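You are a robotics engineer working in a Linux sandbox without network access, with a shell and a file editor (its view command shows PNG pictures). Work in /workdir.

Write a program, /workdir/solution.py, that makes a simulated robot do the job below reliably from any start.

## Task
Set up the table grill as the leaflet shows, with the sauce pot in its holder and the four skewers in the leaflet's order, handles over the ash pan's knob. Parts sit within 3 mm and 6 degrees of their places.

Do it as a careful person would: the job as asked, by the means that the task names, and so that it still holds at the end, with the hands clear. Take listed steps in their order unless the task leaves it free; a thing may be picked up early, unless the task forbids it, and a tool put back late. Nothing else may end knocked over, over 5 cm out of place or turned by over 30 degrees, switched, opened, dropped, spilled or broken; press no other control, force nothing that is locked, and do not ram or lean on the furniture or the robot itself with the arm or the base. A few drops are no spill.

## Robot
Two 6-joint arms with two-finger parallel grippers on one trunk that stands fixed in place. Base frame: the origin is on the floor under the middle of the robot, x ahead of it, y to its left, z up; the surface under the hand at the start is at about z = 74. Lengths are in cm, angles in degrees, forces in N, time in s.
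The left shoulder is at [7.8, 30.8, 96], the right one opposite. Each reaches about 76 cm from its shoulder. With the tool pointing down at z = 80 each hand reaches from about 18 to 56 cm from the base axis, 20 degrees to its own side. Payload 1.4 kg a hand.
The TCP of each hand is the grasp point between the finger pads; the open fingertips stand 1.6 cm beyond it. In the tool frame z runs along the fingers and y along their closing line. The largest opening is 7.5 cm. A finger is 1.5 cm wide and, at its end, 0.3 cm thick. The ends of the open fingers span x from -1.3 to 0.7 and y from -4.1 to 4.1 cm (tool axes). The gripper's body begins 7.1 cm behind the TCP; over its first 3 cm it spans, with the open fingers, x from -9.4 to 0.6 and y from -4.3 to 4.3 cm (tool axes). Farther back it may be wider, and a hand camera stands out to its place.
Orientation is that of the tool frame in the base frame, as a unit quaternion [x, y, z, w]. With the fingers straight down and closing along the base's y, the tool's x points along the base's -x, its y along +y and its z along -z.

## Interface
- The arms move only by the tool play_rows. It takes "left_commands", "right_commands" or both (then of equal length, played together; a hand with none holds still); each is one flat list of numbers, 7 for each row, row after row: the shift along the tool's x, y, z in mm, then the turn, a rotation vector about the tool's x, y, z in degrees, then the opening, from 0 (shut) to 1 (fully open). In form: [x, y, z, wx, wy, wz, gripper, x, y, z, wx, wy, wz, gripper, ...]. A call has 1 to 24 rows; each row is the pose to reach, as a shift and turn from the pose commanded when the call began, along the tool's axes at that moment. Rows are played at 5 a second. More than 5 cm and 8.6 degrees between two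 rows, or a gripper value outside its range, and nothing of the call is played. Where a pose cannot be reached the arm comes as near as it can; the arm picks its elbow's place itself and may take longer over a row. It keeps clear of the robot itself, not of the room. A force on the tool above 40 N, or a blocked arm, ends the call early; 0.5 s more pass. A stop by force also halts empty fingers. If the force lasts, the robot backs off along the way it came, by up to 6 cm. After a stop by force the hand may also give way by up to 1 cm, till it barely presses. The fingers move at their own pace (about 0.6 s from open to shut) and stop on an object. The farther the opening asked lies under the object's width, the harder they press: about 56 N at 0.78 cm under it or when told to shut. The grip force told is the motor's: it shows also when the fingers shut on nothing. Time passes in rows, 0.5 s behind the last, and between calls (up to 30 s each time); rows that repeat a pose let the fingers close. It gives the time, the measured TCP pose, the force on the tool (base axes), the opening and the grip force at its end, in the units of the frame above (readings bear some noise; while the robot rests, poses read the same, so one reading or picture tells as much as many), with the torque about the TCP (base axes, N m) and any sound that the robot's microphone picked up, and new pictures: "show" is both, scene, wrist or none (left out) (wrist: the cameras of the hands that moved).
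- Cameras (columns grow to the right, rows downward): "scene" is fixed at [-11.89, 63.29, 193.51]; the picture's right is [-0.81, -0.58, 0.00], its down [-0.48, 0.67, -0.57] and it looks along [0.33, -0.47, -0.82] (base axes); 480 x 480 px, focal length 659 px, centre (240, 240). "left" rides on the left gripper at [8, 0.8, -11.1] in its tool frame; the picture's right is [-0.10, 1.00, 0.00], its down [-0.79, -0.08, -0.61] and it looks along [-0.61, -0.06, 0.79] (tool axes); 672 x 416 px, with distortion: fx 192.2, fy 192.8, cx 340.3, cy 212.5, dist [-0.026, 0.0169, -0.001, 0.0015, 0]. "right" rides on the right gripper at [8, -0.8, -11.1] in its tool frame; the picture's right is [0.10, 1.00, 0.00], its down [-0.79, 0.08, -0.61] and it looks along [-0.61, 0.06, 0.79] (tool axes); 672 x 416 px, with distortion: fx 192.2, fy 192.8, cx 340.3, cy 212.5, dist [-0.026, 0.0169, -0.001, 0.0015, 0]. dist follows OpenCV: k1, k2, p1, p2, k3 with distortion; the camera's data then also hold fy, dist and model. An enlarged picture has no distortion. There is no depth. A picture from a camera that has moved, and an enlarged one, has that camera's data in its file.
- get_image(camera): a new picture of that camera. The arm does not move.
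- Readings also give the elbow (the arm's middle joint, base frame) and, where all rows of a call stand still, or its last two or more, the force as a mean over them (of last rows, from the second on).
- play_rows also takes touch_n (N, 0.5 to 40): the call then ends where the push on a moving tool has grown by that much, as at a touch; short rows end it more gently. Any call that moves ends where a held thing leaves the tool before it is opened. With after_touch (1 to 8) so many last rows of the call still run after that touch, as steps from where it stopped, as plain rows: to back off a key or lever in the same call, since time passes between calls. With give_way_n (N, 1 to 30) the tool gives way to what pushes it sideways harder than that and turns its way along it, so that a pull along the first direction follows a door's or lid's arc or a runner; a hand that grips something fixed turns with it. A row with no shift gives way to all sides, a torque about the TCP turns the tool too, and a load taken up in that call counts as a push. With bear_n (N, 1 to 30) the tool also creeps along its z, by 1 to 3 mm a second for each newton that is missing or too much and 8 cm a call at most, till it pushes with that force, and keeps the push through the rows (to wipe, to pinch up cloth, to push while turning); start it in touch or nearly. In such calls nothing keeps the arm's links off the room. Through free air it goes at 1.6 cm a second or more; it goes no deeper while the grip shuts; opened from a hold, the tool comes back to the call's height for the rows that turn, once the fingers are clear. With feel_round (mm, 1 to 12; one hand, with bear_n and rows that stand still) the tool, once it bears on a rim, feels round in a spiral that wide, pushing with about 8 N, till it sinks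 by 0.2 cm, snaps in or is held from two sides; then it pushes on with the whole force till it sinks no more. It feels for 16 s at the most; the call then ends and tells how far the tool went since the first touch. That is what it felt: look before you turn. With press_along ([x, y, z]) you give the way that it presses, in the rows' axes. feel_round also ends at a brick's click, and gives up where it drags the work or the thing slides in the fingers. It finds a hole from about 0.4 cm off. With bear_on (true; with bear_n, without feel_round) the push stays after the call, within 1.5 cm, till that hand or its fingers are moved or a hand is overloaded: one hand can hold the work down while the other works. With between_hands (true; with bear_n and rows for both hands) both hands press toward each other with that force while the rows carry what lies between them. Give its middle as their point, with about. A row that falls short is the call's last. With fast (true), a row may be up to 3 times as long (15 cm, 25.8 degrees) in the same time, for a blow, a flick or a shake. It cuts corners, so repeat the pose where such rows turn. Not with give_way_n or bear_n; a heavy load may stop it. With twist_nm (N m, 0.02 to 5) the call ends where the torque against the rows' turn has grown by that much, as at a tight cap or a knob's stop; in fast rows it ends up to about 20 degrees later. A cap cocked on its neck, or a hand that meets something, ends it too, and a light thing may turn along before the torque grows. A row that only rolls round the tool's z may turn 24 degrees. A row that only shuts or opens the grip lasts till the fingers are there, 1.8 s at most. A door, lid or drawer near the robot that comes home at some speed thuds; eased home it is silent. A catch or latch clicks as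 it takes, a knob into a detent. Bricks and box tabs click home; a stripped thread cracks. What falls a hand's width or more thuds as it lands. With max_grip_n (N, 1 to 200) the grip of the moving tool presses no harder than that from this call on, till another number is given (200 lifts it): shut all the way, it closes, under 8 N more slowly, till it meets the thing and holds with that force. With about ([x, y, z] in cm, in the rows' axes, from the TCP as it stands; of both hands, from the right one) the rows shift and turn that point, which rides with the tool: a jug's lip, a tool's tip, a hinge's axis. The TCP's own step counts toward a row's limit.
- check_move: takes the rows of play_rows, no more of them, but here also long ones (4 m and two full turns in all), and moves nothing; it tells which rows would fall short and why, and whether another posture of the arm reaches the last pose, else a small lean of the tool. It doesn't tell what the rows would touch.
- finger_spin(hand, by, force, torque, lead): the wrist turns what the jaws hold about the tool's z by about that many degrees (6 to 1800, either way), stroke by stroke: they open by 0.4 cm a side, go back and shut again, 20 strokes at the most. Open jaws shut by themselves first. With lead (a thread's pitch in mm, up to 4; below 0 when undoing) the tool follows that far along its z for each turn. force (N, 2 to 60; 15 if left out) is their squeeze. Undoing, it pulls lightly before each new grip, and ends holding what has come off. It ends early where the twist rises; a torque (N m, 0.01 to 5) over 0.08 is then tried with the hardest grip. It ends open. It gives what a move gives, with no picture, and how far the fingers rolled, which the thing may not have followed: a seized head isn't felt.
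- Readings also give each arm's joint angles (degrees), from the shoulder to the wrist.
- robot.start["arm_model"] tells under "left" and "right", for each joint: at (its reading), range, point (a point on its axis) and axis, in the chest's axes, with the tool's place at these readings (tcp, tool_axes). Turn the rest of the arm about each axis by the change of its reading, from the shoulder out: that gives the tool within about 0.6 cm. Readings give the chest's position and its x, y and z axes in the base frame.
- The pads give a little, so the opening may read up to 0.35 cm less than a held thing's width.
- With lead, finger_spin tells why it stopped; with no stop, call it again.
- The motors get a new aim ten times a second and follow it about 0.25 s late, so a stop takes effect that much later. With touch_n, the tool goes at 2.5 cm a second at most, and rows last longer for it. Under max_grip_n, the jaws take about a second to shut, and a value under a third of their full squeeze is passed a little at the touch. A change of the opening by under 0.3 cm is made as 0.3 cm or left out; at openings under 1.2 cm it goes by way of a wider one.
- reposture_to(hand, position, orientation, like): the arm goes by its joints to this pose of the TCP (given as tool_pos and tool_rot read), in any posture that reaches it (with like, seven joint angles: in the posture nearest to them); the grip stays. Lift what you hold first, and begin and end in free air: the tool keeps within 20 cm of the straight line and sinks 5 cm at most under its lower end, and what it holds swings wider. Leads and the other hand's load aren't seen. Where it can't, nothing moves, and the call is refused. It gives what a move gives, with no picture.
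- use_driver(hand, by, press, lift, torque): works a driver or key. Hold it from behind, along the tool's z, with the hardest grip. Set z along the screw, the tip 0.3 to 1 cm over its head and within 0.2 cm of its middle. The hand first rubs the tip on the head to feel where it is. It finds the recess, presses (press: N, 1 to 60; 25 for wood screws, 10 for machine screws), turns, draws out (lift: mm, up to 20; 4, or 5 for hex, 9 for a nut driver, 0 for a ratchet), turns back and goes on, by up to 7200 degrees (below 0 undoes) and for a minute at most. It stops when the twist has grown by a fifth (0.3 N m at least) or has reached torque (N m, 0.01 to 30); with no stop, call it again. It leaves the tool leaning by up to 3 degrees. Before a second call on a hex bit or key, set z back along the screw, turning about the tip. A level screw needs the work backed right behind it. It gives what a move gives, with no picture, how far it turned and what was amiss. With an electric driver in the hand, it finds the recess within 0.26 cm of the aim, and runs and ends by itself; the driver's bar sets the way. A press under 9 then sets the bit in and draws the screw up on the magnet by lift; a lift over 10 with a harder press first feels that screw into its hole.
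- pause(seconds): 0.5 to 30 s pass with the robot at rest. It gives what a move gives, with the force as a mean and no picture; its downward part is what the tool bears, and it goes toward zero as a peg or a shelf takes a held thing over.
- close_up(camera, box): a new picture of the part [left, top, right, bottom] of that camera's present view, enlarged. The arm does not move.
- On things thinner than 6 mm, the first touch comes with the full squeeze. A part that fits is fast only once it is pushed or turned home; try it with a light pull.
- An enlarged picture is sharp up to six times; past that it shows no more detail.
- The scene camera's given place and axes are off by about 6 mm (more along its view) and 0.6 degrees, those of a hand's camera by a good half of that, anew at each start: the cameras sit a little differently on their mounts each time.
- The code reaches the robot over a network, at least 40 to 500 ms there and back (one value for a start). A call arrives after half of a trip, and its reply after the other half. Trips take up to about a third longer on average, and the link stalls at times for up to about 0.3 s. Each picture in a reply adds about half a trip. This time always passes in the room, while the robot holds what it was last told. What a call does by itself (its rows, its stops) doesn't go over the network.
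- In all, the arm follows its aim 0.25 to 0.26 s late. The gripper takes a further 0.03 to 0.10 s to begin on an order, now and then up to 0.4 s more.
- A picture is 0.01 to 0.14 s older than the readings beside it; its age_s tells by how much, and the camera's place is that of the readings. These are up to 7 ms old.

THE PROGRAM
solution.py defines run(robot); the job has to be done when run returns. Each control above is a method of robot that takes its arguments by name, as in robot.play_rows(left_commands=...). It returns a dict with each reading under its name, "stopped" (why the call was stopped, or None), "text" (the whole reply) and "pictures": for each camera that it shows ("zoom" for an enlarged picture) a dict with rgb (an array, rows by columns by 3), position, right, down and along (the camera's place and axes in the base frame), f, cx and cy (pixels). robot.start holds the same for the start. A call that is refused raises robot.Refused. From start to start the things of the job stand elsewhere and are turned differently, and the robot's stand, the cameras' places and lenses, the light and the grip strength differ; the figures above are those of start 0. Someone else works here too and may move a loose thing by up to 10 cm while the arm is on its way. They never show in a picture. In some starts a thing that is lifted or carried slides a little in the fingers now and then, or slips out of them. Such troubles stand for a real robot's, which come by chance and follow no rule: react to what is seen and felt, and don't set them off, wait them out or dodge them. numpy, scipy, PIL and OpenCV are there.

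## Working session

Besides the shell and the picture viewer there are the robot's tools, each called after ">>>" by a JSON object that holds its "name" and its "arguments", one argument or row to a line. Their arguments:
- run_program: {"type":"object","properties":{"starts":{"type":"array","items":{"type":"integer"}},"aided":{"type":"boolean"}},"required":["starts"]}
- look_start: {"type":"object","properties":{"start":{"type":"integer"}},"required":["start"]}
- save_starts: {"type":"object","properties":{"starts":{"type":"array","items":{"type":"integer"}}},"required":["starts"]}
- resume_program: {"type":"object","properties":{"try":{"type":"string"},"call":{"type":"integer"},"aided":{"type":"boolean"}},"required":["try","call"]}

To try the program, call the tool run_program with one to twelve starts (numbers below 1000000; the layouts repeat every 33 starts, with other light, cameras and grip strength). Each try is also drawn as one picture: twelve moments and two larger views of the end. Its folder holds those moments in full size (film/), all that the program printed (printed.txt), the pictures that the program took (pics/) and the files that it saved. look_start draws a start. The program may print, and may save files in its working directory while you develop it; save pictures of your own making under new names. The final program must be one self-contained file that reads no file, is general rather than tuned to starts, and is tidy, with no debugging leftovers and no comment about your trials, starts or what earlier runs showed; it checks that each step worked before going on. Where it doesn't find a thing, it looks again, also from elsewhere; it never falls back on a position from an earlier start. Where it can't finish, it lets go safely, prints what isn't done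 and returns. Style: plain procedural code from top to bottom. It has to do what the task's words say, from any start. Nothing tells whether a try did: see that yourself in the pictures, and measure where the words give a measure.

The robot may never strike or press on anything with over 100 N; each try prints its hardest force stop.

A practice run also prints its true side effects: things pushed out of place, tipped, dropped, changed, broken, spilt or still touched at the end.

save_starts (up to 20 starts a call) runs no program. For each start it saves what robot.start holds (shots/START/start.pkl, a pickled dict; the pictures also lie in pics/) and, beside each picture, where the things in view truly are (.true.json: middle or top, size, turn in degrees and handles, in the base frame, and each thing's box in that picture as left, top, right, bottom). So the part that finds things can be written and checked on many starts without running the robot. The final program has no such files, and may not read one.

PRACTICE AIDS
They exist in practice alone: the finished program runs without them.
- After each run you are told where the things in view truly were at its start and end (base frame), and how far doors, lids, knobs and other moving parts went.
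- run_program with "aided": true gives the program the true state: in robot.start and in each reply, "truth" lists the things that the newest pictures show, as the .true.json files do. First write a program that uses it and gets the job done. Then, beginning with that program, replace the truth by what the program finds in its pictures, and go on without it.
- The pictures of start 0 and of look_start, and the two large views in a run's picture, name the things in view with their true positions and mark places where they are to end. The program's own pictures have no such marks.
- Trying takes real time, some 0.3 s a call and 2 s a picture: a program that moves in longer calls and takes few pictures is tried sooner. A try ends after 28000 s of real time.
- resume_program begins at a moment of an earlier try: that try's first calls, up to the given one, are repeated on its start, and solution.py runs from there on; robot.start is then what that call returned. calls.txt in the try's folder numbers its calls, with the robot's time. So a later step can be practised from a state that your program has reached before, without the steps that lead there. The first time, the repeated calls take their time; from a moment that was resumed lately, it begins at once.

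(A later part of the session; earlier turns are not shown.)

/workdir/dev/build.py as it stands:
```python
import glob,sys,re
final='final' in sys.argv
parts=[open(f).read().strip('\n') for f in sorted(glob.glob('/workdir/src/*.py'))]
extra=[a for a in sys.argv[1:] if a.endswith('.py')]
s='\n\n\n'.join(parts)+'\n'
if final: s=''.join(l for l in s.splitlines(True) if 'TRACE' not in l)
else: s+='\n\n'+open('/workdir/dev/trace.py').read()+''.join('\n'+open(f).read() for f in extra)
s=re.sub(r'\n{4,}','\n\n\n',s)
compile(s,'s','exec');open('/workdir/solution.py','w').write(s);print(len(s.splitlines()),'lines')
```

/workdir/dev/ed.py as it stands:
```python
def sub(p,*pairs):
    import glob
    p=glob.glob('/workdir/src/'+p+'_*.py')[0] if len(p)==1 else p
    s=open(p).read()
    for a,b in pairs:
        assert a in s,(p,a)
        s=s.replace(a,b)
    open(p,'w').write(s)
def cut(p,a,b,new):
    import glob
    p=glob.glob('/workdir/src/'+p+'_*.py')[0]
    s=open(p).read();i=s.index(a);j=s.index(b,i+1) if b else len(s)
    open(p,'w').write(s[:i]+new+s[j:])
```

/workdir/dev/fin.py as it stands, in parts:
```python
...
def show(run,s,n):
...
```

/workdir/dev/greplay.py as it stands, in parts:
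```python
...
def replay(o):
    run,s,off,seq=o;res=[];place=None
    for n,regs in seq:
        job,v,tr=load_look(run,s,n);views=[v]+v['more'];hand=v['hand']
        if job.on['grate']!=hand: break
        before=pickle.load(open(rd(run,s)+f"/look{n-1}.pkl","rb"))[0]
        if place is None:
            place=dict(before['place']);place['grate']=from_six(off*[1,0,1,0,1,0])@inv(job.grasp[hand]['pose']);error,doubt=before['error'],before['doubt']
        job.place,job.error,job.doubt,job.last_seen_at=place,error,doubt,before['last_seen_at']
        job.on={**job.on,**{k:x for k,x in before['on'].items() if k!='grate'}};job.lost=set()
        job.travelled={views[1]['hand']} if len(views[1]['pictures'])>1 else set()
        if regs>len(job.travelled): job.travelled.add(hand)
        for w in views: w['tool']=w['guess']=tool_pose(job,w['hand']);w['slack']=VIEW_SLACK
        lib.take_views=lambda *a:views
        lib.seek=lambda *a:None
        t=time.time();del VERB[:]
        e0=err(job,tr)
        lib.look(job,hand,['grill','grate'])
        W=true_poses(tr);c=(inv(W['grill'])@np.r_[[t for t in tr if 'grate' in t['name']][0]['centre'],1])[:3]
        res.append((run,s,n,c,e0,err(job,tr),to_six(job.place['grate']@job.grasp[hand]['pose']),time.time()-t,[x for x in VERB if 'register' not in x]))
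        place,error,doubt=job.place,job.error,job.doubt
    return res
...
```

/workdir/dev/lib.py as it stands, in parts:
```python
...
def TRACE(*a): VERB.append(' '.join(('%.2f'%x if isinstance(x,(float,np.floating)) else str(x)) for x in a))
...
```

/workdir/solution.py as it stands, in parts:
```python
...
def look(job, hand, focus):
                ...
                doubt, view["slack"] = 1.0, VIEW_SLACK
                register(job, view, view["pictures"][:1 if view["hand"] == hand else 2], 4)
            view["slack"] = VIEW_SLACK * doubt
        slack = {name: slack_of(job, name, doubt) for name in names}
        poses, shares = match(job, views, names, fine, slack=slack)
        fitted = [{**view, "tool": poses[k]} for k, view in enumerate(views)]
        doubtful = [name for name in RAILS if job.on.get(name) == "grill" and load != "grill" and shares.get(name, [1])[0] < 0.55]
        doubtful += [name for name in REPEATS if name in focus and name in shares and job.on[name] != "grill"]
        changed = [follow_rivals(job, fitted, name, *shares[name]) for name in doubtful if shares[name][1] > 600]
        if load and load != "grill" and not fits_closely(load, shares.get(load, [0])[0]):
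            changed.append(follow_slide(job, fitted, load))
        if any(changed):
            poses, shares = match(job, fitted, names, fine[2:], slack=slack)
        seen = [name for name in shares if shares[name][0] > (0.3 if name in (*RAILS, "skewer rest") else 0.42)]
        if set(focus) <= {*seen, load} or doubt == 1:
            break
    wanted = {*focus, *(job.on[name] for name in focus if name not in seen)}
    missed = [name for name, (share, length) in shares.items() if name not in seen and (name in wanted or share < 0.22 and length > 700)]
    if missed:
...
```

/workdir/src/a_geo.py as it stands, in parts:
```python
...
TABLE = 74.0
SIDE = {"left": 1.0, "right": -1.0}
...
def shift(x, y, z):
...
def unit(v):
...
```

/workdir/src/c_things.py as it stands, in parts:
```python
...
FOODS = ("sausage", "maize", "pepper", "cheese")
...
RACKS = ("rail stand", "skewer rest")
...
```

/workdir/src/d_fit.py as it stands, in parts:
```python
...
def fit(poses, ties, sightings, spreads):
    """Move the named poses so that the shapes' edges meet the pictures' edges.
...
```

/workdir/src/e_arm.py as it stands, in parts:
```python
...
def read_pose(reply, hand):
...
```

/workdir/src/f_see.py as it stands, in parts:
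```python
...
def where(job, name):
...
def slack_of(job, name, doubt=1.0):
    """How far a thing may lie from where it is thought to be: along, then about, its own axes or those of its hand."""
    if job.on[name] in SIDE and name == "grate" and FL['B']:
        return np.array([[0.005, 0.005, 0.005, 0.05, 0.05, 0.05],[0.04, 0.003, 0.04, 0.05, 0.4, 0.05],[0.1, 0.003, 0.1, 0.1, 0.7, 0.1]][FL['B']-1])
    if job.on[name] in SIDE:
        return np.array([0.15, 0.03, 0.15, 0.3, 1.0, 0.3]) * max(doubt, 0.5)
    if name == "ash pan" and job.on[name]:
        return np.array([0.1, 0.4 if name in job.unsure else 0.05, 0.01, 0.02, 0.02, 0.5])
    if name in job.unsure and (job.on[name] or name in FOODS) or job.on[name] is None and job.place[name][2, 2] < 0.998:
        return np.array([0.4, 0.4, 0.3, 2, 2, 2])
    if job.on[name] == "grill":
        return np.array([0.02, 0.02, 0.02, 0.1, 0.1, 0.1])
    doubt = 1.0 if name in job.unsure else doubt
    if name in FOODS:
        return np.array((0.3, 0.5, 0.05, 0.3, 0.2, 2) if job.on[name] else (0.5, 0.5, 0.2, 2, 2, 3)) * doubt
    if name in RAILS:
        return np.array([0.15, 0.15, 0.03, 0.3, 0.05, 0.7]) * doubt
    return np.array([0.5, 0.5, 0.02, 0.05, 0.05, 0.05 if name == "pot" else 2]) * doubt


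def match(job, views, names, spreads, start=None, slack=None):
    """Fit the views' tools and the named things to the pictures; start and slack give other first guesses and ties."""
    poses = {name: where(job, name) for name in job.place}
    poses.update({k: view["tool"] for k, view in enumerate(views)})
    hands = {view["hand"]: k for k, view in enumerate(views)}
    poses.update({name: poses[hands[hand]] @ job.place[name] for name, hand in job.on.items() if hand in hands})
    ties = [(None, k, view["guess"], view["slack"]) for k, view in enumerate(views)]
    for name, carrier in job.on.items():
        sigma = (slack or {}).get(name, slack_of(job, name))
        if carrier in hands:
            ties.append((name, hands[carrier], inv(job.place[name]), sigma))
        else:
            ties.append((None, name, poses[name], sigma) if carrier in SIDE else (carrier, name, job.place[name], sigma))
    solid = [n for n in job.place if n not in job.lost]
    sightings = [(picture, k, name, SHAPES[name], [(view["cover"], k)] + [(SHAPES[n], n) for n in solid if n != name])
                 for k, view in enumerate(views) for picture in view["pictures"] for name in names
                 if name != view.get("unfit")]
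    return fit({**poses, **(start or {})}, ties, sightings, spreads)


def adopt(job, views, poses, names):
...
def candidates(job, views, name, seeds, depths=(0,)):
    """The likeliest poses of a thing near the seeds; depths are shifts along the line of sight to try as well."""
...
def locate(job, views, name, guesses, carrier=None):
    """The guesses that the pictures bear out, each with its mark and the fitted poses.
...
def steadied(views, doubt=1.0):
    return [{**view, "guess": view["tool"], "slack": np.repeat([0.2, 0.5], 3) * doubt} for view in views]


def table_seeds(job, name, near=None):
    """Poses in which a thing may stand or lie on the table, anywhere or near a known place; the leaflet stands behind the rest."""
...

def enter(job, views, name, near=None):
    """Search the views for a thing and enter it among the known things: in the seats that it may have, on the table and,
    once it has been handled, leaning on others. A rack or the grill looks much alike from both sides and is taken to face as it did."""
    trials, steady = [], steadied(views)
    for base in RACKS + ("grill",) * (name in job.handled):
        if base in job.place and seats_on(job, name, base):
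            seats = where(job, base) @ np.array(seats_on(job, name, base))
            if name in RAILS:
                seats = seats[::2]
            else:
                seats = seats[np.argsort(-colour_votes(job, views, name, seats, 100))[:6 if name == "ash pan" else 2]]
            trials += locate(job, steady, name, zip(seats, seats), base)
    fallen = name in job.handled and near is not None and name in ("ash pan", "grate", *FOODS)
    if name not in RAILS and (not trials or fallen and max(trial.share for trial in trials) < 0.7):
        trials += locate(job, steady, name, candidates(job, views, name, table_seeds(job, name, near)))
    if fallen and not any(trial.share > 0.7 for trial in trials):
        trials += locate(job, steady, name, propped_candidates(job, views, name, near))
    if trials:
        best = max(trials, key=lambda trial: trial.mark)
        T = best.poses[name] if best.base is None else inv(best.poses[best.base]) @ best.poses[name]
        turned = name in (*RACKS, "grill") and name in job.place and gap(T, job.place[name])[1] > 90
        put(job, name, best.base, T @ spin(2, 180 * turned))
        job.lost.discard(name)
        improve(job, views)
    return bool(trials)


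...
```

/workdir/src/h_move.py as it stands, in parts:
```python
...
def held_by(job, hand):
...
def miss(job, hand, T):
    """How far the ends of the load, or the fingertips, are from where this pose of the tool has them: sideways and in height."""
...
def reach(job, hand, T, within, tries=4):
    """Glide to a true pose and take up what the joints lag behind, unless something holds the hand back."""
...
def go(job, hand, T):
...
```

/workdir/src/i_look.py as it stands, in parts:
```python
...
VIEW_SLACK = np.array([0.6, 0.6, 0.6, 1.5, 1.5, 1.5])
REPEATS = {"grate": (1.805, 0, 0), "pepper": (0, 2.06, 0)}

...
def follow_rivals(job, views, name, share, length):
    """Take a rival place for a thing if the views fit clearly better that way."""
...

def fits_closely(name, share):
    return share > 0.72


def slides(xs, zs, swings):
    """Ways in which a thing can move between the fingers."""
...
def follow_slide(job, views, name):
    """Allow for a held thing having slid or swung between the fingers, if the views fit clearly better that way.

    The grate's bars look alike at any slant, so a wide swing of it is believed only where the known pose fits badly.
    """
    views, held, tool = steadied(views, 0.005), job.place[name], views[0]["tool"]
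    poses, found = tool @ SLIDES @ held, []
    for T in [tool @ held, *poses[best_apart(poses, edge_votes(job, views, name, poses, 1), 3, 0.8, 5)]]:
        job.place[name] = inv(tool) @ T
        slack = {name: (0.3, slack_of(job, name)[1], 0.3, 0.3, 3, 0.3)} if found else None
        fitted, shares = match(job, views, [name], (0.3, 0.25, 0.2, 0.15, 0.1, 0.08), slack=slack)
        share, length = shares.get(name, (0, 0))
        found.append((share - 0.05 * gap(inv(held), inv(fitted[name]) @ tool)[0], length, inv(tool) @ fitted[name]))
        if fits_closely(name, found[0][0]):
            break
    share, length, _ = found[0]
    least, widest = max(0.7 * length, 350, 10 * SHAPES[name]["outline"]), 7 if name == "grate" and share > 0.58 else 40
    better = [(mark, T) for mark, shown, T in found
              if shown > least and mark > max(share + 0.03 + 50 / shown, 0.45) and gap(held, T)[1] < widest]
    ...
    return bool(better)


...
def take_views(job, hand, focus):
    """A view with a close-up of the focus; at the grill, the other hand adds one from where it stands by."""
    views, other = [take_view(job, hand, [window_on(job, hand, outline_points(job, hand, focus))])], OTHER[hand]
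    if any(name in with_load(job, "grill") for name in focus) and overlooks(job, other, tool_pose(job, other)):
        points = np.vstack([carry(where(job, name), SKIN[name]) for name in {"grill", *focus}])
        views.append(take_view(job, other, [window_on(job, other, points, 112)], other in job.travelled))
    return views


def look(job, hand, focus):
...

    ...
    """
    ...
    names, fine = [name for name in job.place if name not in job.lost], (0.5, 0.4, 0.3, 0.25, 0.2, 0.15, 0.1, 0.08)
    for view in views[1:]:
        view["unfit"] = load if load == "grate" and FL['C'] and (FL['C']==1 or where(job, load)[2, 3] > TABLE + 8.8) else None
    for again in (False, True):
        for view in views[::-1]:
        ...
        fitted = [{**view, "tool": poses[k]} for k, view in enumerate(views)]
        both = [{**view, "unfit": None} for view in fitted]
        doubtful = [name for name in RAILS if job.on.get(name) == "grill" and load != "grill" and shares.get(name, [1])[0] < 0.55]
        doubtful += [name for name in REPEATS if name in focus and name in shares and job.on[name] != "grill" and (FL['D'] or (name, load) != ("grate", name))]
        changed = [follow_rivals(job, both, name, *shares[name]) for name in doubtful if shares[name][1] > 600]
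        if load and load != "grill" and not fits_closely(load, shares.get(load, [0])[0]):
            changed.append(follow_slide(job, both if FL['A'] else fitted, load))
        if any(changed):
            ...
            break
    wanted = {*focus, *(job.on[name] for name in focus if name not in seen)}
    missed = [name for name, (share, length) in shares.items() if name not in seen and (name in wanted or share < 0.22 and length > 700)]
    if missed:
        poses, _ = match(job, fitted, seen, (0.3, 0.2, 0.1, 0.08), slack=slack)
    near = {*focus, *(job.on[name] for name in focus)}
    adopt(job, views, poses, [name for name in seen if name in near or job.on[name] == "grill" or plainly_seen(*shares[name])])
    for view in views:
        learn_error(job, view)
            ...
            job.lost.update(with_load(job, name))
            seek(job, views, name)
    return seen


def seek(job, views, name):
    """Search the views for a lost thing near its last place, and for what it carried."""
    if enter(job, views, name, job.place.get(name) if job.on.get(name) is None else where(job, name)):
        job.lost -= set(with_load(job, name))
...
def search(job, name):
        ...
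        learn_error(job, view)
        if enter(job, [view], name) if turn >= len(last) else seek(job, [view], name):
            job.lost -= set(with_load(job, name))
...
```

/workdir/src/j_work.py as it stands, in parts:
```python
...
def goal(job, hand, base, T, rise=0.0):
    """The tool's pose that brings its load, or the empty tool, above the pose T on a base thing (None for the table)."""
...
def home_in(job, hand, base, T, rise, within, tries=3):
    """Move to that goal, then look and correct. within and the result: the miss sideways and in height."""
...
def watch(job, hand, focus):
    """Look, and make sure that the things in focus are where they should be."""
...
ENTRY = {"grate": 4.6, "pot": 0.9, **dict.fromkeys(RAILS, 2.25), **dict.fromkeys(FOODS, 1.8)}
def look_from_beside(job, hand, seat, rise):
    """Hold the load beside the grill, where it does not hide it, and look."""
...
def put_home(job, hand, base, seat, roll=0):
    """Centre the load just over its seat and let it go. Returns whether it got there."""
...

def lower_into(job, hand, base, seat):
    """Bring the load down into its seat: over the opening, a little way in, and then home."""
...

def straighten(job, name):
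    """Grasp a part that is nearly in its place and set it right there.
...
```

```bash
cd /workdir; cat > /tmp/e.py <<'E'
from ed import *
sub('f',('''    if job.on[name] in SIDE and name == "grate" and FL['B']:
        return np.array([[0.005, 0.005, 0.005, 0.05, 0.05, 0.05],[0.04, 0.003, 0.04, 0.05, 0.4, 0.05],[0.1, 0.003, 0.1, 0.1, 0.7, 0.1]][FL['B']-1])''',
'''    if job.on[name] in SIDE and name == "grate":
        return np.array([0.1, 0.003, 0.1, 0.1, 0.7, 0.1])'''),
('''for picture in view["pictures"] for name in names
                 if name != view.get("unfit")]''','''for picture in view["pictures"] for name in names if name != view.get("ignore")]'''),
('''"slack": np.repeat([0.2, 0.5], 3) * doubt} for''','''"slack": np.repeat([0.2, 0.5], 3) * doubt, "ignore": None} for'''),
('''def enter(job, views, name, near=None):''','''def enter(job, views, name, near=None, least=0.0):'''),
('''        trials += locate(job, steady, name, candidates(job, views, name, table_seeds(job, name, near)))
''','''        known = [(near, near)] * (name in RACKS and near is not None)
        trials += locate(job, steady, name, known + candidates(job, views, name, table_seeds(job, name, near)))
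'''),
('''    if trials:
        best = max(trials''','''    trials = [trial for trial in trials if trial.share > least]
    if trials:
        best = max(trials'''))
sub('i',('''    for view in views[1:]:
        view["unfit"] = load if load == "grate" and FL['C'] and (FL['C']==1 or where(job, load)[2, 3] > TABLE + 8.8) else None
''',''),('''        both = [{**view, "unfit": None} for view in fitted]
''',''),(''' and (FL['D'] or (name, load) != ("grate", name))]''',']'),('follow_rivals(job, both, name','follow_rivals(job, fitted, name'),
("follow_slide(job, both if FL['A'] else fitted, load)","follow_slide(job, fitted, load)"),
('''def fits_closely(name, share):
    return share > 0.72


''',''),('fits_closely(name, found[0][0])','found[0][0] > CLOSE_FIT'),('not fits_closely(load, shares.get(load, [0])[0])','shares.get(load, [0])[0] < CLOSE_FIT'),
('REPEATS = {','CLOSE_FIT = 0.72\nREPEATS = {'),
('''    """A view with a close-up of the focus; at the grill, the other hand adds one from where it stands by."""''',
'''    """A view with a close-up of the focus; at the grill, the other hand adds one from where it stands by.

    Seen from there, the bars of a grate that is held above the rim crowd together and would mislead the fit.
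    """'''),
('''112)], other in job.travelled))
''','''112)], other in job.travelled))
        if held_by(job, hand) == "grate" and where(job, "grate")[2, 3] > TABLE + 8.8:
            views[1]["ignore"] = "grate"
'''),
('''    wanted = {*focus, *(job.on[name] for name in focus if name not in seen)}
    missed = [name for name, (share, length) in shares.items() if name not in seen and (name in wanted or share < 0.22 and length > 700)]
''','''    wanted = {*focus, *(job.on[name] for name in focus if name not in seen)}
    near = {*focus, *(job.on[name] for name in focus)}
    missed = [name for name, (share, length) in shares.items()
              if name not in seen and (name in wanted or share < 0.22 and length > (300 if name in near else 700))]
'''),
('''    near = {*focus, *(job.on[name] for name in focus)}
    adopt(''','''    adopt('''),
('''            seek(job, views, name)
    return seen''','''            seek(job, views, name, 0.0 if name in wanted else 0.62)
    return seen'''),
('''def seek(job, views, name):
    """Search the views for a lost thing near its last place, and for what it carried."""
    if enter(job, views, name, job.place.get(name) if job.on.get(name) is None else where(job, name)):''',
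'''def seek(job, views, name, least=0.0):
    """Search the views for a lost thing near its last place, and for what it carried; least is the share of edges it must show."""
    if enter(job, views, name, where(job, name), least):'''),
('''        if enter(job, [view], name) if turn >= len(last) else seek(job, [view], name):''',
'''        if 0 < turn < len(last) and job.on[name] in RACKS:
            seek(job, [view], job.on[name], 0.62)
        if enter(job, [view], name) if turn >= len(last) else seek(job, [view], name):'''))
cut('j','def lower_into','def straighten','''def off_the_rim(job, hand):
    """The shift on the grill that frees a grate caught on the rim: the soft wrist has swung toward the side that is caught."""
    x, y, _ = (read_pose(job.reply, hand)[:3, 3] - job.aim[hand][:3, 3]) @ where(job, "grill")[:3, :3]
    TRACE('caught', x, y)
    return shift(*unit(np.array([x, y, 0])) * [-0.4, -0.25, 0])


def lower_into(job, hand, base, seat):
    """Bring the load down into its seat: over the opening, a little way in, and then home."""
    name, mouth = held_by(job, hand), seat
    if name == "grate":
        look_from_beside(job, hand, seat, ENTRY[name] + 3.5)
    else:
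        go(job, hand, goal(job, hand, base, seat, ENTRY[name] + (6 if name in FOODS else 4)))
        watch(job, hand, [base, name])
    for _ in range(5):
        if miss(job, hand, goal(job, hand, base, mouth))[0] > 0.7:
            reach(job, hand, goal(job, hand, base, mouth, ENTRY[name] + 3.2), (0.4, 0.6), 2)
        if home_in(job, hand, base, mouth, ENTRY[name] + 1.0, (0.2, 0.5))[0] > 0.7:
            continue
        entered = name in FOODS or home_in(job, hand, base, mouth, max(ENTRY[name] - 1.0, 0), (0.5, 0.55), 1)[1] < 0.55
        if entered and put_home(job, hand, base, seat):
            return
        if name == "grate" and not entered:
            mouth = off_the_rim(job, hand) @ mouth
    raise RuntimeError(f"the {name} does not go into its place")


''')
E
dev/py /tmp/e.py; grep -n "FL\[" src/*; grep -n "seek(" src/*; sed -i "s/^        lib.take_views=lambda \*a:views/        if where(job,'grate')[2,3]>TABLE+8.8: views[1]['ignore']='grate'\n        lib.take_views=lambda *a:views/; /lib.FL=/d" dev/greplay.py; dev/py greplay.py x | head -3; cat src/g_plan.py
```

```text
src/i_look.py:211:            seek(job, views, name, 0.0 if name in wanted else 0.62)
src/i_look.py:215:def seek(job, views, name, least=0.0):
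src/i_look.py:248:            seek(job, [view], job.on[name], 0.62)
src/i_look.py:249:        if enter(job, [view], name) if turn >= len(last) else seek(job, [view], name):
looks above the rim 166 |x|>0.3: 11 >0.9: 0 |y|>0.25: 0 |z|>0.35 0 median [0.08 0.04 0.07] time 0.6
looks inside 154 |x|>0.2: 7 |y|>0.2: 2 median [0.04 0.05 0.08]
sequences 65 bad 7
# ---------------------------------------------------------------- the relief of the table, and grasps

CELL, CORNER, CELLS = 0.4, np.array([0.0, -104.0]), (280, 470)
PLATFORM = box(0, 16, -48, 48, TABLE, 85)


def relief(placed, margin=0.0):
    """The height of these (name, pose) pairs over each cell of the table, widened by a margin."""
    heights = np.full(CELLS, TABLE, np.float32)
    solids = [carry(T, solid.reshape(-1, 3)) for name, T in placed for solid in SHAPES[name]["bulk"]] + [PLATFORM.reshape(-1, 3)]
    for corners in sorted(solids, key=lambda corners: corners[:, 2].max()):
        outline = cv2.convexHull(np.rint((corners[:, :2] - CORNER)[:, ::-1] / CELL * 16).astype(np.int32))
        cv2.fillConvexPoly(heights, outline, float(corners[:, 2].max()), shift=4)
    size = 2 * int(round(margin / CELL)) + 1
    return cv2.dilate(heights, cv2.getStructuringElement(cv2.MORPH_ELLIPSE, (size, size)))


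def under(grid, points):
    cells = np.clip((points[..., :2] - CORNER.astype(np.float32)) / CELL + 0.5, 0, np.array(CELLS, np.float32) - 1).astype(int)
    return grid[cells[..., 0], cells[..., 1]]


def spread_out(poses, points):
    """The points as each of many poses carries them."""
    return in_camera(np.eye(4), poses, points)


def standing(job, leave=()):
    """The (name, pose) pairs of all things that no hand holds."""
    gone = [n for name in job.on if name in leave or job.on[name] in SIDE for n in with_load(job, name)]
    return [(name, where(job, name)) for name in job.place if name not in gone]


def wire(solids, step):
    """Points along the edges of solids."""
    points = []
    for low, high in solids:
        for a, b in [*zip(low, high), *zip(low, np.roll(low, 1, 0)), *zip(high, np.roll(high, 1, 0))]:
            points += list(np.linspace(a, b, int(np.linalg.norm(b - a) / step) + 2))
    points = np.array(points)
    return points[np.unique(np.rint(points / (0.6 * step)), axis=0, return_index=True)[1]]


BODY = wire(hand_solids(7.5)[-2:-1] + CAMERA_SOLIDS + [rod(-4.4, 0, 3.2, -14, -9.3, sides=8)], 2.0)
SKIN = {name: wire(shape["bulk"], 2.0) for name, shape in SHAPES.items()}


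def finger_points(opening):
    """Points on the fingers, whose backs count as running straight from tip to root."""
    solids, points = np.array(finger_solids(opening)), []
    for inner, _, back, front in np.vstack([solids[[0, 6], 0], solids[:, 1]]):
        back[0] = np.interp(back[2], (-6.9, 1.55), (-10, -0.65))
        points += [inner, *np.linspace(front, back, int((front[0] - back[0]) / 1.3) + 2)]
    return np.array(points)


def pinch(point, heading, tilt):
    """A tool whose fingers close across the heading and lean toward it by tilt."""
    return shift(*point) @ spin(2, heading) @ spin(1, -tilt) @ DOWN


def grasps_for(name):
    """Each grasp is the tool's pose on the thing, the thing's width there, the openings before and after it, and a cost."""
    tilts = (-12, 0, 12, 24, 35, 44)
    if name == "ash pan":
        grasps = [(pinch((0, -1.5, 2.5), h, t), 3.6, 5.4, abs(t) / 25) for h in (0, 180) for t in tilts[:-1]]
        grasps += [(pinch((0, -1.9, 1.9), -90, t), 2.58, 4.4, 4 + t / 25) for t in (0, 12, 24)]
    elif name == "grate":
        grasps = [(pinch((0, 0, 2.4), h, t), 0.72, 2.8, abs(t) / 25) for h in (0, 180) for t in tilts]
        grasps += [(pinch((0, 0, 2.4), h, t), 3.8, 5.6, 0.4 + abs(t) / 15) for h in (-90, 90) for t in tilts]
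    elif name in RAILS:
        grasps = [(pinch((x, 0, 5.0), h, t), 0.3, 2.2, abs(x) / 4 + abs(t) / 30) for x in (-4.8, 0, 4.8) for h in (0, 180) for t in tilts]
    elif name == "pot":
        grasps = [(pinch((0, 0, 3.4), h, t), 4.9, 6.8, t / 30) for h in range(0, 360, 30) for t in (0, 15, 30, 42)]
    elif name == "grill":
        spots = [((x, y, 7.9), h, abs(x) / 12) for x in (-6, 0, 6) for y in (-6.31, 6.31) for h in (0, 180)]
        spots += [((x, 0, 7.9), h, 1.0) for x in (-10.81, 10.81) for h in (-90, 90)]
        grasps = [(pinch(p, h, t), 0.37, 2.8, cost + t / 30) for p, h, cost in spots for t in (0, 18, 36)]
    else:
        grasps = [(shift(0, y, 0) @ spin(1, lean) @ pinch((0, 0, 0.5), h, t), 1.58, 3.1,
                   (-9.4 - y) / 4 + abs(t) / 35 + abs(lean) / 25 + (h < 0) / 3)
                  for y in (-9.4, -12.4) for h in (-90, 90) for t in tilts for lean in (-20, 0, 20)]
    grasps = [grasp for grasp in grasps if depth_outside(SHAPES[name], carry(grasp[0], BODY)).min() > 1.2]
    slack = 1.2 if name == "ash pan" else 3.6 if name in RAILS else 2.6
    return [{"number": k, "pose": T, "width": width, "opening": opening, "release": min(width + slack, 7.5), "cost": cost}
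            for k, (T, width, opening, cost) in enumerate(grasps)]


GRASPS = {name: grasps_for(name) for name in ("grill", "ash pan", "grate", "pot", *RAILS, *FOODS)}


EXTREMES = np.array([(x, y * s, z) for x, y, z in ((0.6, 4.1, 1.6), (-1.3, 4.1, 1.6), (1, 5.4, -4.5), (-5.4, 5.4, -4.5),
                                                   (-10, 6.4, -6.9), (10.3, 2, -11), (10.3, 2, -13.5)) for s in (-1, 1)])


def reach_cost(job, hand, tools, rise=7.0, spare=0.0):
    """The cost of holding the tool in each of these poses and a little above it; infinite out of reach or at the robot's body."""
    room = np.minimum(joint_room(joints_to(job, hand, tools)), joint_room(joints_to(job, hand, shift(0, 0, rise) @ tools)) + 2) - spare
    x, y, z = np.moveaxis(spread_out(tools, EXTREMES), 2, 0)
    body = np.minimum(np.maximum(x - 16.6, z - 85.6), np.hypot(x - 6, np.abs(y) - 30) - 7.5).min(1)
    return np.where((room > 5) & (body > 1.3), (np.maximum(15 - room, 0) / 7) ** 2 + np.maximum(3 - body, 0), np.inf)


def crowding(grids, tools, opening):
    """The cost of what stands close to the open hand in these poses; infinite where the hand would touch it."""
    fingers, body = spread_out(tools, finger_points(opening)), spread_out(tools, BODY)
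    tight, wide = ((under(grids[k], fingers) > fingers[..., 2] + 0.15).any(1) | (under(grids[k + 1], body) > body[..., 2] - 0.6 - k).any(1)
                   for k in (0, 1))
    return np.where(tight, np.inf, 2.0 * wide)


def surroundings(placed):
    return [relief(placed, margin) for margin in (0.0, 0.8, 1.6)]


def grasp_costs(job, name, poses, grids=None, opening="opening"):
    """The cost of each hand's each grasp on a thing in each of these poses, among what the grids hold."""
    costs = np.zeros((2, len(GRASPS[name]), len(poses)))
    for k, grasp in enumerate(GRASPS[name]):
        held = job.on[name] in SIDE and job.grasp[job.on[name]]["number"] == k
        tools = poses @ (inv(job.place[name]) if held else grasp["pose"])
        costs[:, k] = [reach_cost(job, hand, tools, spare=3 * (opening == "release" and not held)) + grasp["cost"] / 2 for hand in SIDE]
        some = np.isfinite(costs[:, k]).any(0)
        if grids is not None and some.any():
            costs[:, k, some] += crowding(grids, tools[some], grasp[opening])
    return costs


# ---------------------------------------------------------------- where the parts belong, and how they get there

PAN_STOP, PAN_START = 3.7, 13.4


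def seats_for(job, name):
    """The poses on the grill in which a part is in its place."""
    if name in FOODS:
        return [shift(SLOTS[job.order.index(name)], 0, 11.8)]
    return seats_on(job, name, "grill")[:1 if name == "ash pan" else None]


def nearest_seat(job, name):
    """The seat that a part on the grill is closest to."""
    T = job.place[name]
    seats = [seat @ spin(2, yaw_of(inv(seat) @ T)) for seat in seats_for(job, name)] if name == "pot" else seats_for(job, name)
    return min(seats, key=lambda seat: np.dot(gap(seat, T), (1, 0.05)))


def seat_costs(job, name, grills, seat, grids=None):
    """The cost of each hand's each grasp for bringing a part to a seat, for each of these poses of the grill."""
    if name != "ash pan":
        return grasp_costs(job, name, grills @ seat, grids, "release")
    return np.maximum(*(grasp_costs(job, name, grills @ shift(0, -out, 0.3) @ seat, grids, "release") for out in (PAN_STOP, PAN_START)))


def lifting_costs(job, name, leave=()):
    """The cost of each hand's each grasp on a thing as it stands; of a held thing, only the present grasp is to be had."""
    hand = job.on[name]
    if hand not in SIDE:
        return grasp_costs(job, name, where(job, name)[None], surroundings(standing(job, [name, *leave])))[..., 0] + job.setbacks[name]
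    costs = np.full(job.setbacks[name].shape, np.inf)
    costs[list(SIDE).index(hand), job.grasp[hand]["number"]] = 0
    return costs


def seating_costs(job, name, grill):
    """The costs for each hand, grasp and seat, with the grill in this pose."""
    load = with_load(job, "grill")
    grids = surroundings([(n, grill @ inv(where(job, "grill")) @ T if n in load else T) for n, T in standing(job, [name])])
    costs = [seat_costs(job, name, grill[None], seat, grids) for seat in seats_for(job, name)]
    return np.concatenate(costs, 2) + job.setbacks[name][..., None]


def cheapest(costs):
    """The least cost, and the hand, the grasp's number and any further index that go with it."""
    side, *rest = np.unravel_index(costs.argmin(), costs.shape)
    return costs.min(), list(SIDE)[side], *rest


def filled(x0, x1, y0, y1, step=2.0):
    return flats(np.linspace(x0, x1, int((x1 - x0) / step) + 2), np.linspace(y0, y1, int((y1 - y0) / step) + 2), [0], 0)[:, :3, 3]


def footprint(name):
    low, high = SHAPES[name]["corners"].min(0), SHAPES[name]["corners"].max(0)
    if name == "ash pan":
        return np.vstack([filled(-8, 8, -0.3, 12), filled(-1.3, 1.3, -3.1, 0)])
    return SKIN[name] if name == "pot" else filled(low[0], high[0], low[1], high[1])


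def distances(taken):
    """For each cell the distance to the nearest cell that is taken."""
    return np.minimum(cv2.distanceTransform((~taken).astype(np.uint8), cv2.DIST_L2, 5) * CELL, 50)


def parking(job, name, seating, way=None):
    """The best way to set a thing down elsewhere on the table, clear of the grill's way, so that it can go to its seat from there."""
    x0, x1, y0, y1 = job.table
    here, others = where(job, name), standing(job, [name])
    spots = flats(np.arange(x0, min(x1, 66), 1.5), np.arange(y0, y1, 1.5), yaw_of(here) + np.arange(0, 360, 20),
                  TABLE + (1.4 if name in FOODS else 0))
    spots = spots[np.linalg.norm(spots[:, :2, 3] - here[:2, 3], axis=1) < 45]
    taken = relief(others) > TABLE + 0.1
    points = spread_out(spots, footprint(name))
    room = under(distances(taken if way is None else taken | swept(way)), points).min(1)
    overhang = np.maximum([x0, y0] - points[..., :2], points[..., :2] - [x1, y1]).max((1, 2)).clip(0)
    brink = np.maximum(x0 + 6 - points[..., 0].min(1), 0) * (name == "pot" or name in FOODS)
    extra = np.maximum(3.5 - room, 0) / 2 + overhang / 2 + brink / 3 + np.linalg.norm(spots[:, :2, 3] - here[:2, 3], axis=1) / 25
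    index = np.flatnonzero((overhang <= (3 if name in ("ash pan", "grate") else 0)) & (room > 1.2))
    index = index[np.argsort(extra[index])[:1500]]
    if not len(index):
        return np.inf, None, None, None
    later = there = grasp_costs(job, name, spots[index], surroundings(others))
    if way is not None:
        later = grasp_costs(job, name, spots[index], surroundings(standing(job, [name, "grill"]) + built_up(name, way[-1])))
    onward = (later + seating.min(2)[..., None]).min((0, 1))
    cost, hand, grasp, spot = cheapest(lifting_costs(job, name)[..., None] + there + onward + extra[index])
    return cost, hand, GRASPS[name][grasp], spots[index[spot]]


# ---------------------------------------------------------------- where the grill has to stand, and its way there

PARTS = ("ash pan", "grate", *RAILS, "pot", *FOODS)
GRILL_LOW = np.vstack([filled(-11, 11, -6.5, 6.5), [(x, y, 0) for x in (-12.6, 12.6) for y in (-5.6, 5.6)]])
GRILL_HIGH = np.vstack([rod(16, 0, 2.8, 0, 0, sides=10)[0], [(13, 0, 0), (16, 0, 0)]])
LANE = np.vstack([filled(-8.5, 8.5, -21, -6.5), filled(-4, 4, -25, -21)])
SECOND_GRASP = 5.0


def built_up(name, grill):
    """The grill in this pose with the tall parts that it bears when the named one is due, as (name, pose) pairs."""
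    tall = [(RAILS[0], shift(0, -5, 7)), (RAILS[1], shift(0, 5, 7)), ("pot", shift(16, 0, 5))]
    return [("grill", grill)] + [(part, grill @ T) for part, T in tall if PARTS.index(part) < PARTS.index(name) and name not in RAILS]


def working_costs(job, grills):
    """How hard each part is to bring in for each of these poses of the grill: from where it is, and once it is set down anew."""
    work, middle, live = {}, flat(85, 0, 0), np.ones(len(grills), bool)
    for name in PARTS:
        if job.on[name] == "grill" or not live.any():
            continue
        grids, costs = surroundings(built_up(name, middle)), []
        free = lifting_costs(job, name, ["grill"])
        lifting = np.repeat(free[..., None], live.sum(), 2)
        if job.on[name] not in SIDE:
            beside = middle @ np.linalg.inv(grills[live]) @ where(job, name)
            near = np.linalg.norm(beside[:, :2, 3] - middle[:2, 3], axis=1) < 36
            for k in np.flatnonzero(np.isfinite(free).any(0) & near.any()):
                lifting[:, k, near] += crowding(grids, beside[near] @ GRASPS[name][k]["pose"], GRASPS[name][k]["opening"])
        again = np.inf if name in RAILS else SECOND_GRASP + 3 * (name in FOODS) + (lifting.min((0, 1)) if np.isfinite(free).any() else 0)
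        for seat in seats_for(job, name)[:1 if name == "pot" else None]:
            held = middle @ (shift(0, -PAN_STOP, 0.3) if name == "ash pan" else np.eye(4)) @ seat
            tight = np.array([crowding(grids, (held @ grasp["pose"])[None], grasp["release"]) for grasp in GRASPS[name]])
            seating = seat_costs(job, name, grills[live], seat) + tight
            anew = 1.5 * seating.min((0, 1))
            pairs = (lifting.min(1) + seating.min(1)).min(0) if name == "pot" else (lifting + seating).min((0, 1))
            costs.append((np.minimum(pairs, anew + again), anew))
        work[name] = np.full((2, len(grills)), np.inf)
        work[name][:, live] = np.reshape(costs, (-1, 2, 2, live.sum())).min(1).mean(0) if name in RAILS else np.min(costs, 0)
        live &= np.isfinite(work[name][int(job.on[name] is None)])
    return work


def grill_ways(job, loose):
    """Some cheap ways for the grill for each choice of loose things to clear away, as (cost, those things, its poses)."""
    here, (x0, x1, _, _) = where(job, "grill"), job.table
    axes = [here[k, 3] + 2.0 * np.arange(min((low - here[k, 3]) // 2, 0), max((high - here[k, 3]) // 2, 0) + 1)
            for k, low, high in ((0, 34, 60), (1, -36, 14))] + [yaw_of(here) + np.arange(0, 360, 10.0)]
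    grills = flats(*axes)
    number = np.arange(len(grills)).reshape([len(axis) for axis in axes])
    start = number[np.abs(axes[0] - here[0, 3]).argmin(), np.abs(axes[1] - here[1, 3]).argmin(), 0]
    low, high, lane = (spread_out(grills, points) for points in (GRILL_LOW, GRILL_HIGH, LANE))
    rooms, lanes = {}, {}
    for name in ["fixed"] + loose:
        heights = relief(standing(job, loose + ["grill"]) if name == "fixed" else [(name, where(job, name))])
        clear = distances(heights > TABLE + 0.1)
        room = np.minimum(under(clear, low).min(1), under(distances(heights > TABLE + 3.5), high).min(1))
        if name == "fixed":
            room = np.minimum(room, np.minimum(low[..., 0].min(1) - x0 + 2.5, x1 + 6 - low[..., 0].max(1)))
        rooms[name] = np.where(room >= min(1.6, max(room[start] - 0.3, 0.1)), room, 0)
        lanes[name] = (under(clear, lane).min(1) > 1.2) | (name == "ash pan") | (job.on["ash pan"] == "grill")
    ends = np.zeros(number.shape, bool)
    ends[np.unravel_index(start, number.shape)[0] % 2::2, np.unravel_index(start, number.shape)[1] % 2::2, ::2] = True
    ends = ends.ravel() & (rooms["fixed"] > 0) & lanes["fixed"]
    costs = working_costs(job, grills[ends])
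    steps = []
    for i, j, k in itertools.product((-1, 0, 1), repeat=3):
        a = number[max(-i, 0):len(axes[0]) - max(i, 0), max(-j, 0):len(axes[1]) - max(j, 0)]
        b = np.roll(number, (-i, -j, -k), (0, 1, 2))[max(-i, 0):len(axes[0]) - max(i, 0), max(-j, 0):len(axes[1]) - max(j, 0)]
        steps.append(np.c_[a.ravel(), b.ravel(), np.full(a.size, 0.2 * np.sqrt(i * i + j * j + k * k) + 1e-6)])
    steps = np.vstack(steps)
    a, b = steps[:, 0].astype(int), steps[:, 1].astype(int)
    ways = []
    for cleared in (c for count in range(len(loose) + 1) for c in itertools.combinations(loose, count)):
        kept = [name for name in rooms if name not in cleared]
        room, work = np.min([rooms[name] for name in kept], 0), np.full(len(grills), np.inf)
        work[ends] = sum(cost[int(name in cleared)] for name, cost in costs.items())
        tight, free = np.maximum(4 - room, 0), room[b] > 0
        graph = csr_matrix((steps[free, 2] * (1 + tight[b[free]]), (a[free], b[free])), (len(grills),) * 2)
        length, before = dijkstra(graph, indices=start, return_predecessors=True)
        cost = np.where(np.all([lanes[name] for name in kept], 0), work + length + (length > 0) * (5 + 4 * job.chores + tight), np.inf)
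        cost += sum((3 if name == "pot" else 6) + 6 * job.chores for name in cleared)
        for end in set(best_apart(grills, -cost, 6, 5, 25)) & set(np.flatnonzero(np.isfinite(cost))):
            way = [end]
            while way[-1] != start:
                way.append(before[way[-1]])
            ways.append((cost[end], cleared, grills[way[::-1]]))
    return sorted(ways, key=lambda way: way[0])


def swept(way):
    """The cells that the grill passes over on its way, with the lane that the ash pan needs at its end."""
    taken = np.zeros(CELLS, np.uint8)
    for points in [*spread_out(way, GRILL_LOW), *spread_out(way, GRILL_HIGH), carry(way[-1], LANE)]:
        cv2.fillConvexPoly(taken, cv2.convexHull(np.rint((points[:, :2] - CORNER)[:, ::-1] / CELL).astype(np.int32)), 1)
    return distances(taken > 0) < 1.2


def route(job, name):
    """The cheapest way for a part to its seat, as its cost, the hand, the grasp, and the seat or else a spot to grasp it anew."""
    seating = seating_costs(job, name, where(job, "grill"))
    cost, hand, k, seat = cheapest(lifting_costs(job, name)[..., None] + seating)
    if cost > SECOND_GRASP and name not in RAILS:
        detour, other, grasp, spot = parking(job, name, seating)
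        if detour + SECOND_GRASP < cost:
            return detour + SECOND_GRASP, other, grasp, None, spot
    return cost, hand, GRASPS[name][k], seats_for(job, name)[seat], None


def grill_plan(job):
    """The grill's way and the moves that clear it, each as (name, hand, grasp, spot); None if there is none."""
    loose = [name for name in PARTS if job.on[name] is None and name not in job.lost and np.isfinite(lifting_costs(job, name).min())]
    least, best, known = np.inf, None, job.place
    for total, cleared, way in grill_ways(job, loose)[:30]:
        job.place, moves = dict(known), []
        for name in sorted(cleared, key=lambda name: SHAPES[name]["radius"]):
            if total < least:
                grids = surroundings(built_up(name, way[-1]))
                seating = np.concatenate([seat_costs(job, name, way[-1:], seat, grids) for seat in seats_for(job, name)], 2)
                cost, hand, grasp, job.place[name] = parking(job, name, np.minimum(seating, 3 * SECOND_GRASP), way)
                moves.append((name, hand, grasp, job.place[name]))
                total += cost / 2
        job.place["grill"] = way[-1]
        if total < least and job.on["ash pan"] != "grill":
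            total += min(route(job, "ash pan")[0], 60) / 2
        if total < least:
            least, best = total, (way, moves)
    job.place = known
    return best


def plan_aside(job):
    """A plan that only draws the grill a little away from the loose things that it keeps the hands from; None if there is none."""
    hemmed = [name for name in PARTS if job.on[name] is None
              and lifting_costs(job, name, ["grill"]).min() < np.inf == lifting_costs(job, name).min()]
    here, clear = where(job, "grill"), distances(relief(standing(job, ["grill"])) > TABLE + 0.1)
    for end in sorted(nudged(here, 7.5, 24), key=lambda T: np.dot(gap(here, T), (1, 0.25))) if hemmed else ():
        way = np.array([here, *between(here, end, 2, 10)])
        room = under(clear, spread_out(way, np.vstack([GRILL_LOW, GRILL_HIGH]))).min(1)
        if room[-1] > 1.5 and room.min() >= min(room[0] - 0.3, 1.5) and len(way) > 2:
            grids = [surroundings(standing(job, [name, "grill"]) + built_up(name, end)) for name in hemmed]
            if all(grasp_costs(job, name, where(job, name)[None], grid).min() < 2 for name, grid in zip(hemmed, grids)):
                return way, []
    return None
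```

```bash
cd /workdir && python3 dev/build.py && wc -l solution.py && ls && ls runs 2>/dev/null | tail -5
```

```text
2434 lines
2434 solution.py
__pycache__
dev
pics
runs
shots
solution.py
src
start0
view
037_start241
037_start244
037_start246
037_start248
037_start250
```

```bash
cd /workdir && cat dev/judge.py && cat dev/build.py && cat dev/tr.sh
```

```text
# judge.py RUN: worst offsets at the last look of each start
from lib import *
import glob,re
for d in sorted(glob.glob(f'/workdir/runs/{int(sys.argv[1]):03d}_*')):
    N=sorted(int(re.findall(r'look(\d+)',f)[0]) for f in glob.glob(d+'/look*.pkl'))
    if not N: print(d[-8:],'no looks'); continue
    st,v,tr=pickle.load(open(f'{d}/look{N[-1]}.pkl','rb')); W=true_poses(tr); o=[]
    if 'grill' not in W: print(d[-8:],'no grill'); continue
    for t in tr:
        p=(inv(W['grill'])@np.r_[t['centre'],1])[:3]; n=t['name']; k=n.split()[0]
        s={'ash':(0,-2.15,2.8),'fire':(0,0,6.2),'notched':(0,5*np.sign(p[1]),10),'sauce':(16,0,7.2)}.get(k)
        if k in FOODS: s=(SLOTS[st['order'].index(k)],-3.45,11.73)
        if s is None: continue
        e=np.linalg.norm(p-s); tilt=min(t['tilt'],180-t['tilt'])
        o.append('%s %.2f%s'%(k[:4],e,' t%d'%tilt if tilt else '')+('!!' if e>0.29 or tilt>4 else ''))
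    print(d[-8:],' | '.join(o),len(o))
import glob,sys,re
final='final' in sys.argv
parts=[open(f).read().strip('\n') for f in sorted(glob.glob('/workdir/src/*.py'))]
extra=[a for a in sys.argv[1:] if a.endswith('.py')]
s='\n\n\n'.join(parts)+'\n'
if final: s=''.join(l for l in s.splitlines(True) if 'TRACE' not in l)
else: s+='\n\n'+open('/workdir/dev/trace.py').read()+''.join('\n'+open(f).read() for f in extra)
s=re.sub(r'\n{4,}','\n\n\n',s)
compile(s,'s','exec');open('/workdir/solution.py','w').write(s);print(len(s.splitlines()),'lines')
#!/bin/bash
# tr.sh RUN START [from to]: compact trace;  with a 5th arg: full
f=/workdir/runs/$(printf %03d $1)_start$2/trace.txt
awk -v a=${3:-0} -v b=${4:-99999} '{c=substr($1,2)+0; if(c>=a&&c<=b)print}' $f | if [ -n "$5" ]; then grep -v "  reach" | cut -c1-${W:-230}; else grep -E "STATE|bring|done|TROUBLE|closed|SOUND|TEXT|plan|SLID|pull|inspected" | cut -c1-170; fi
```

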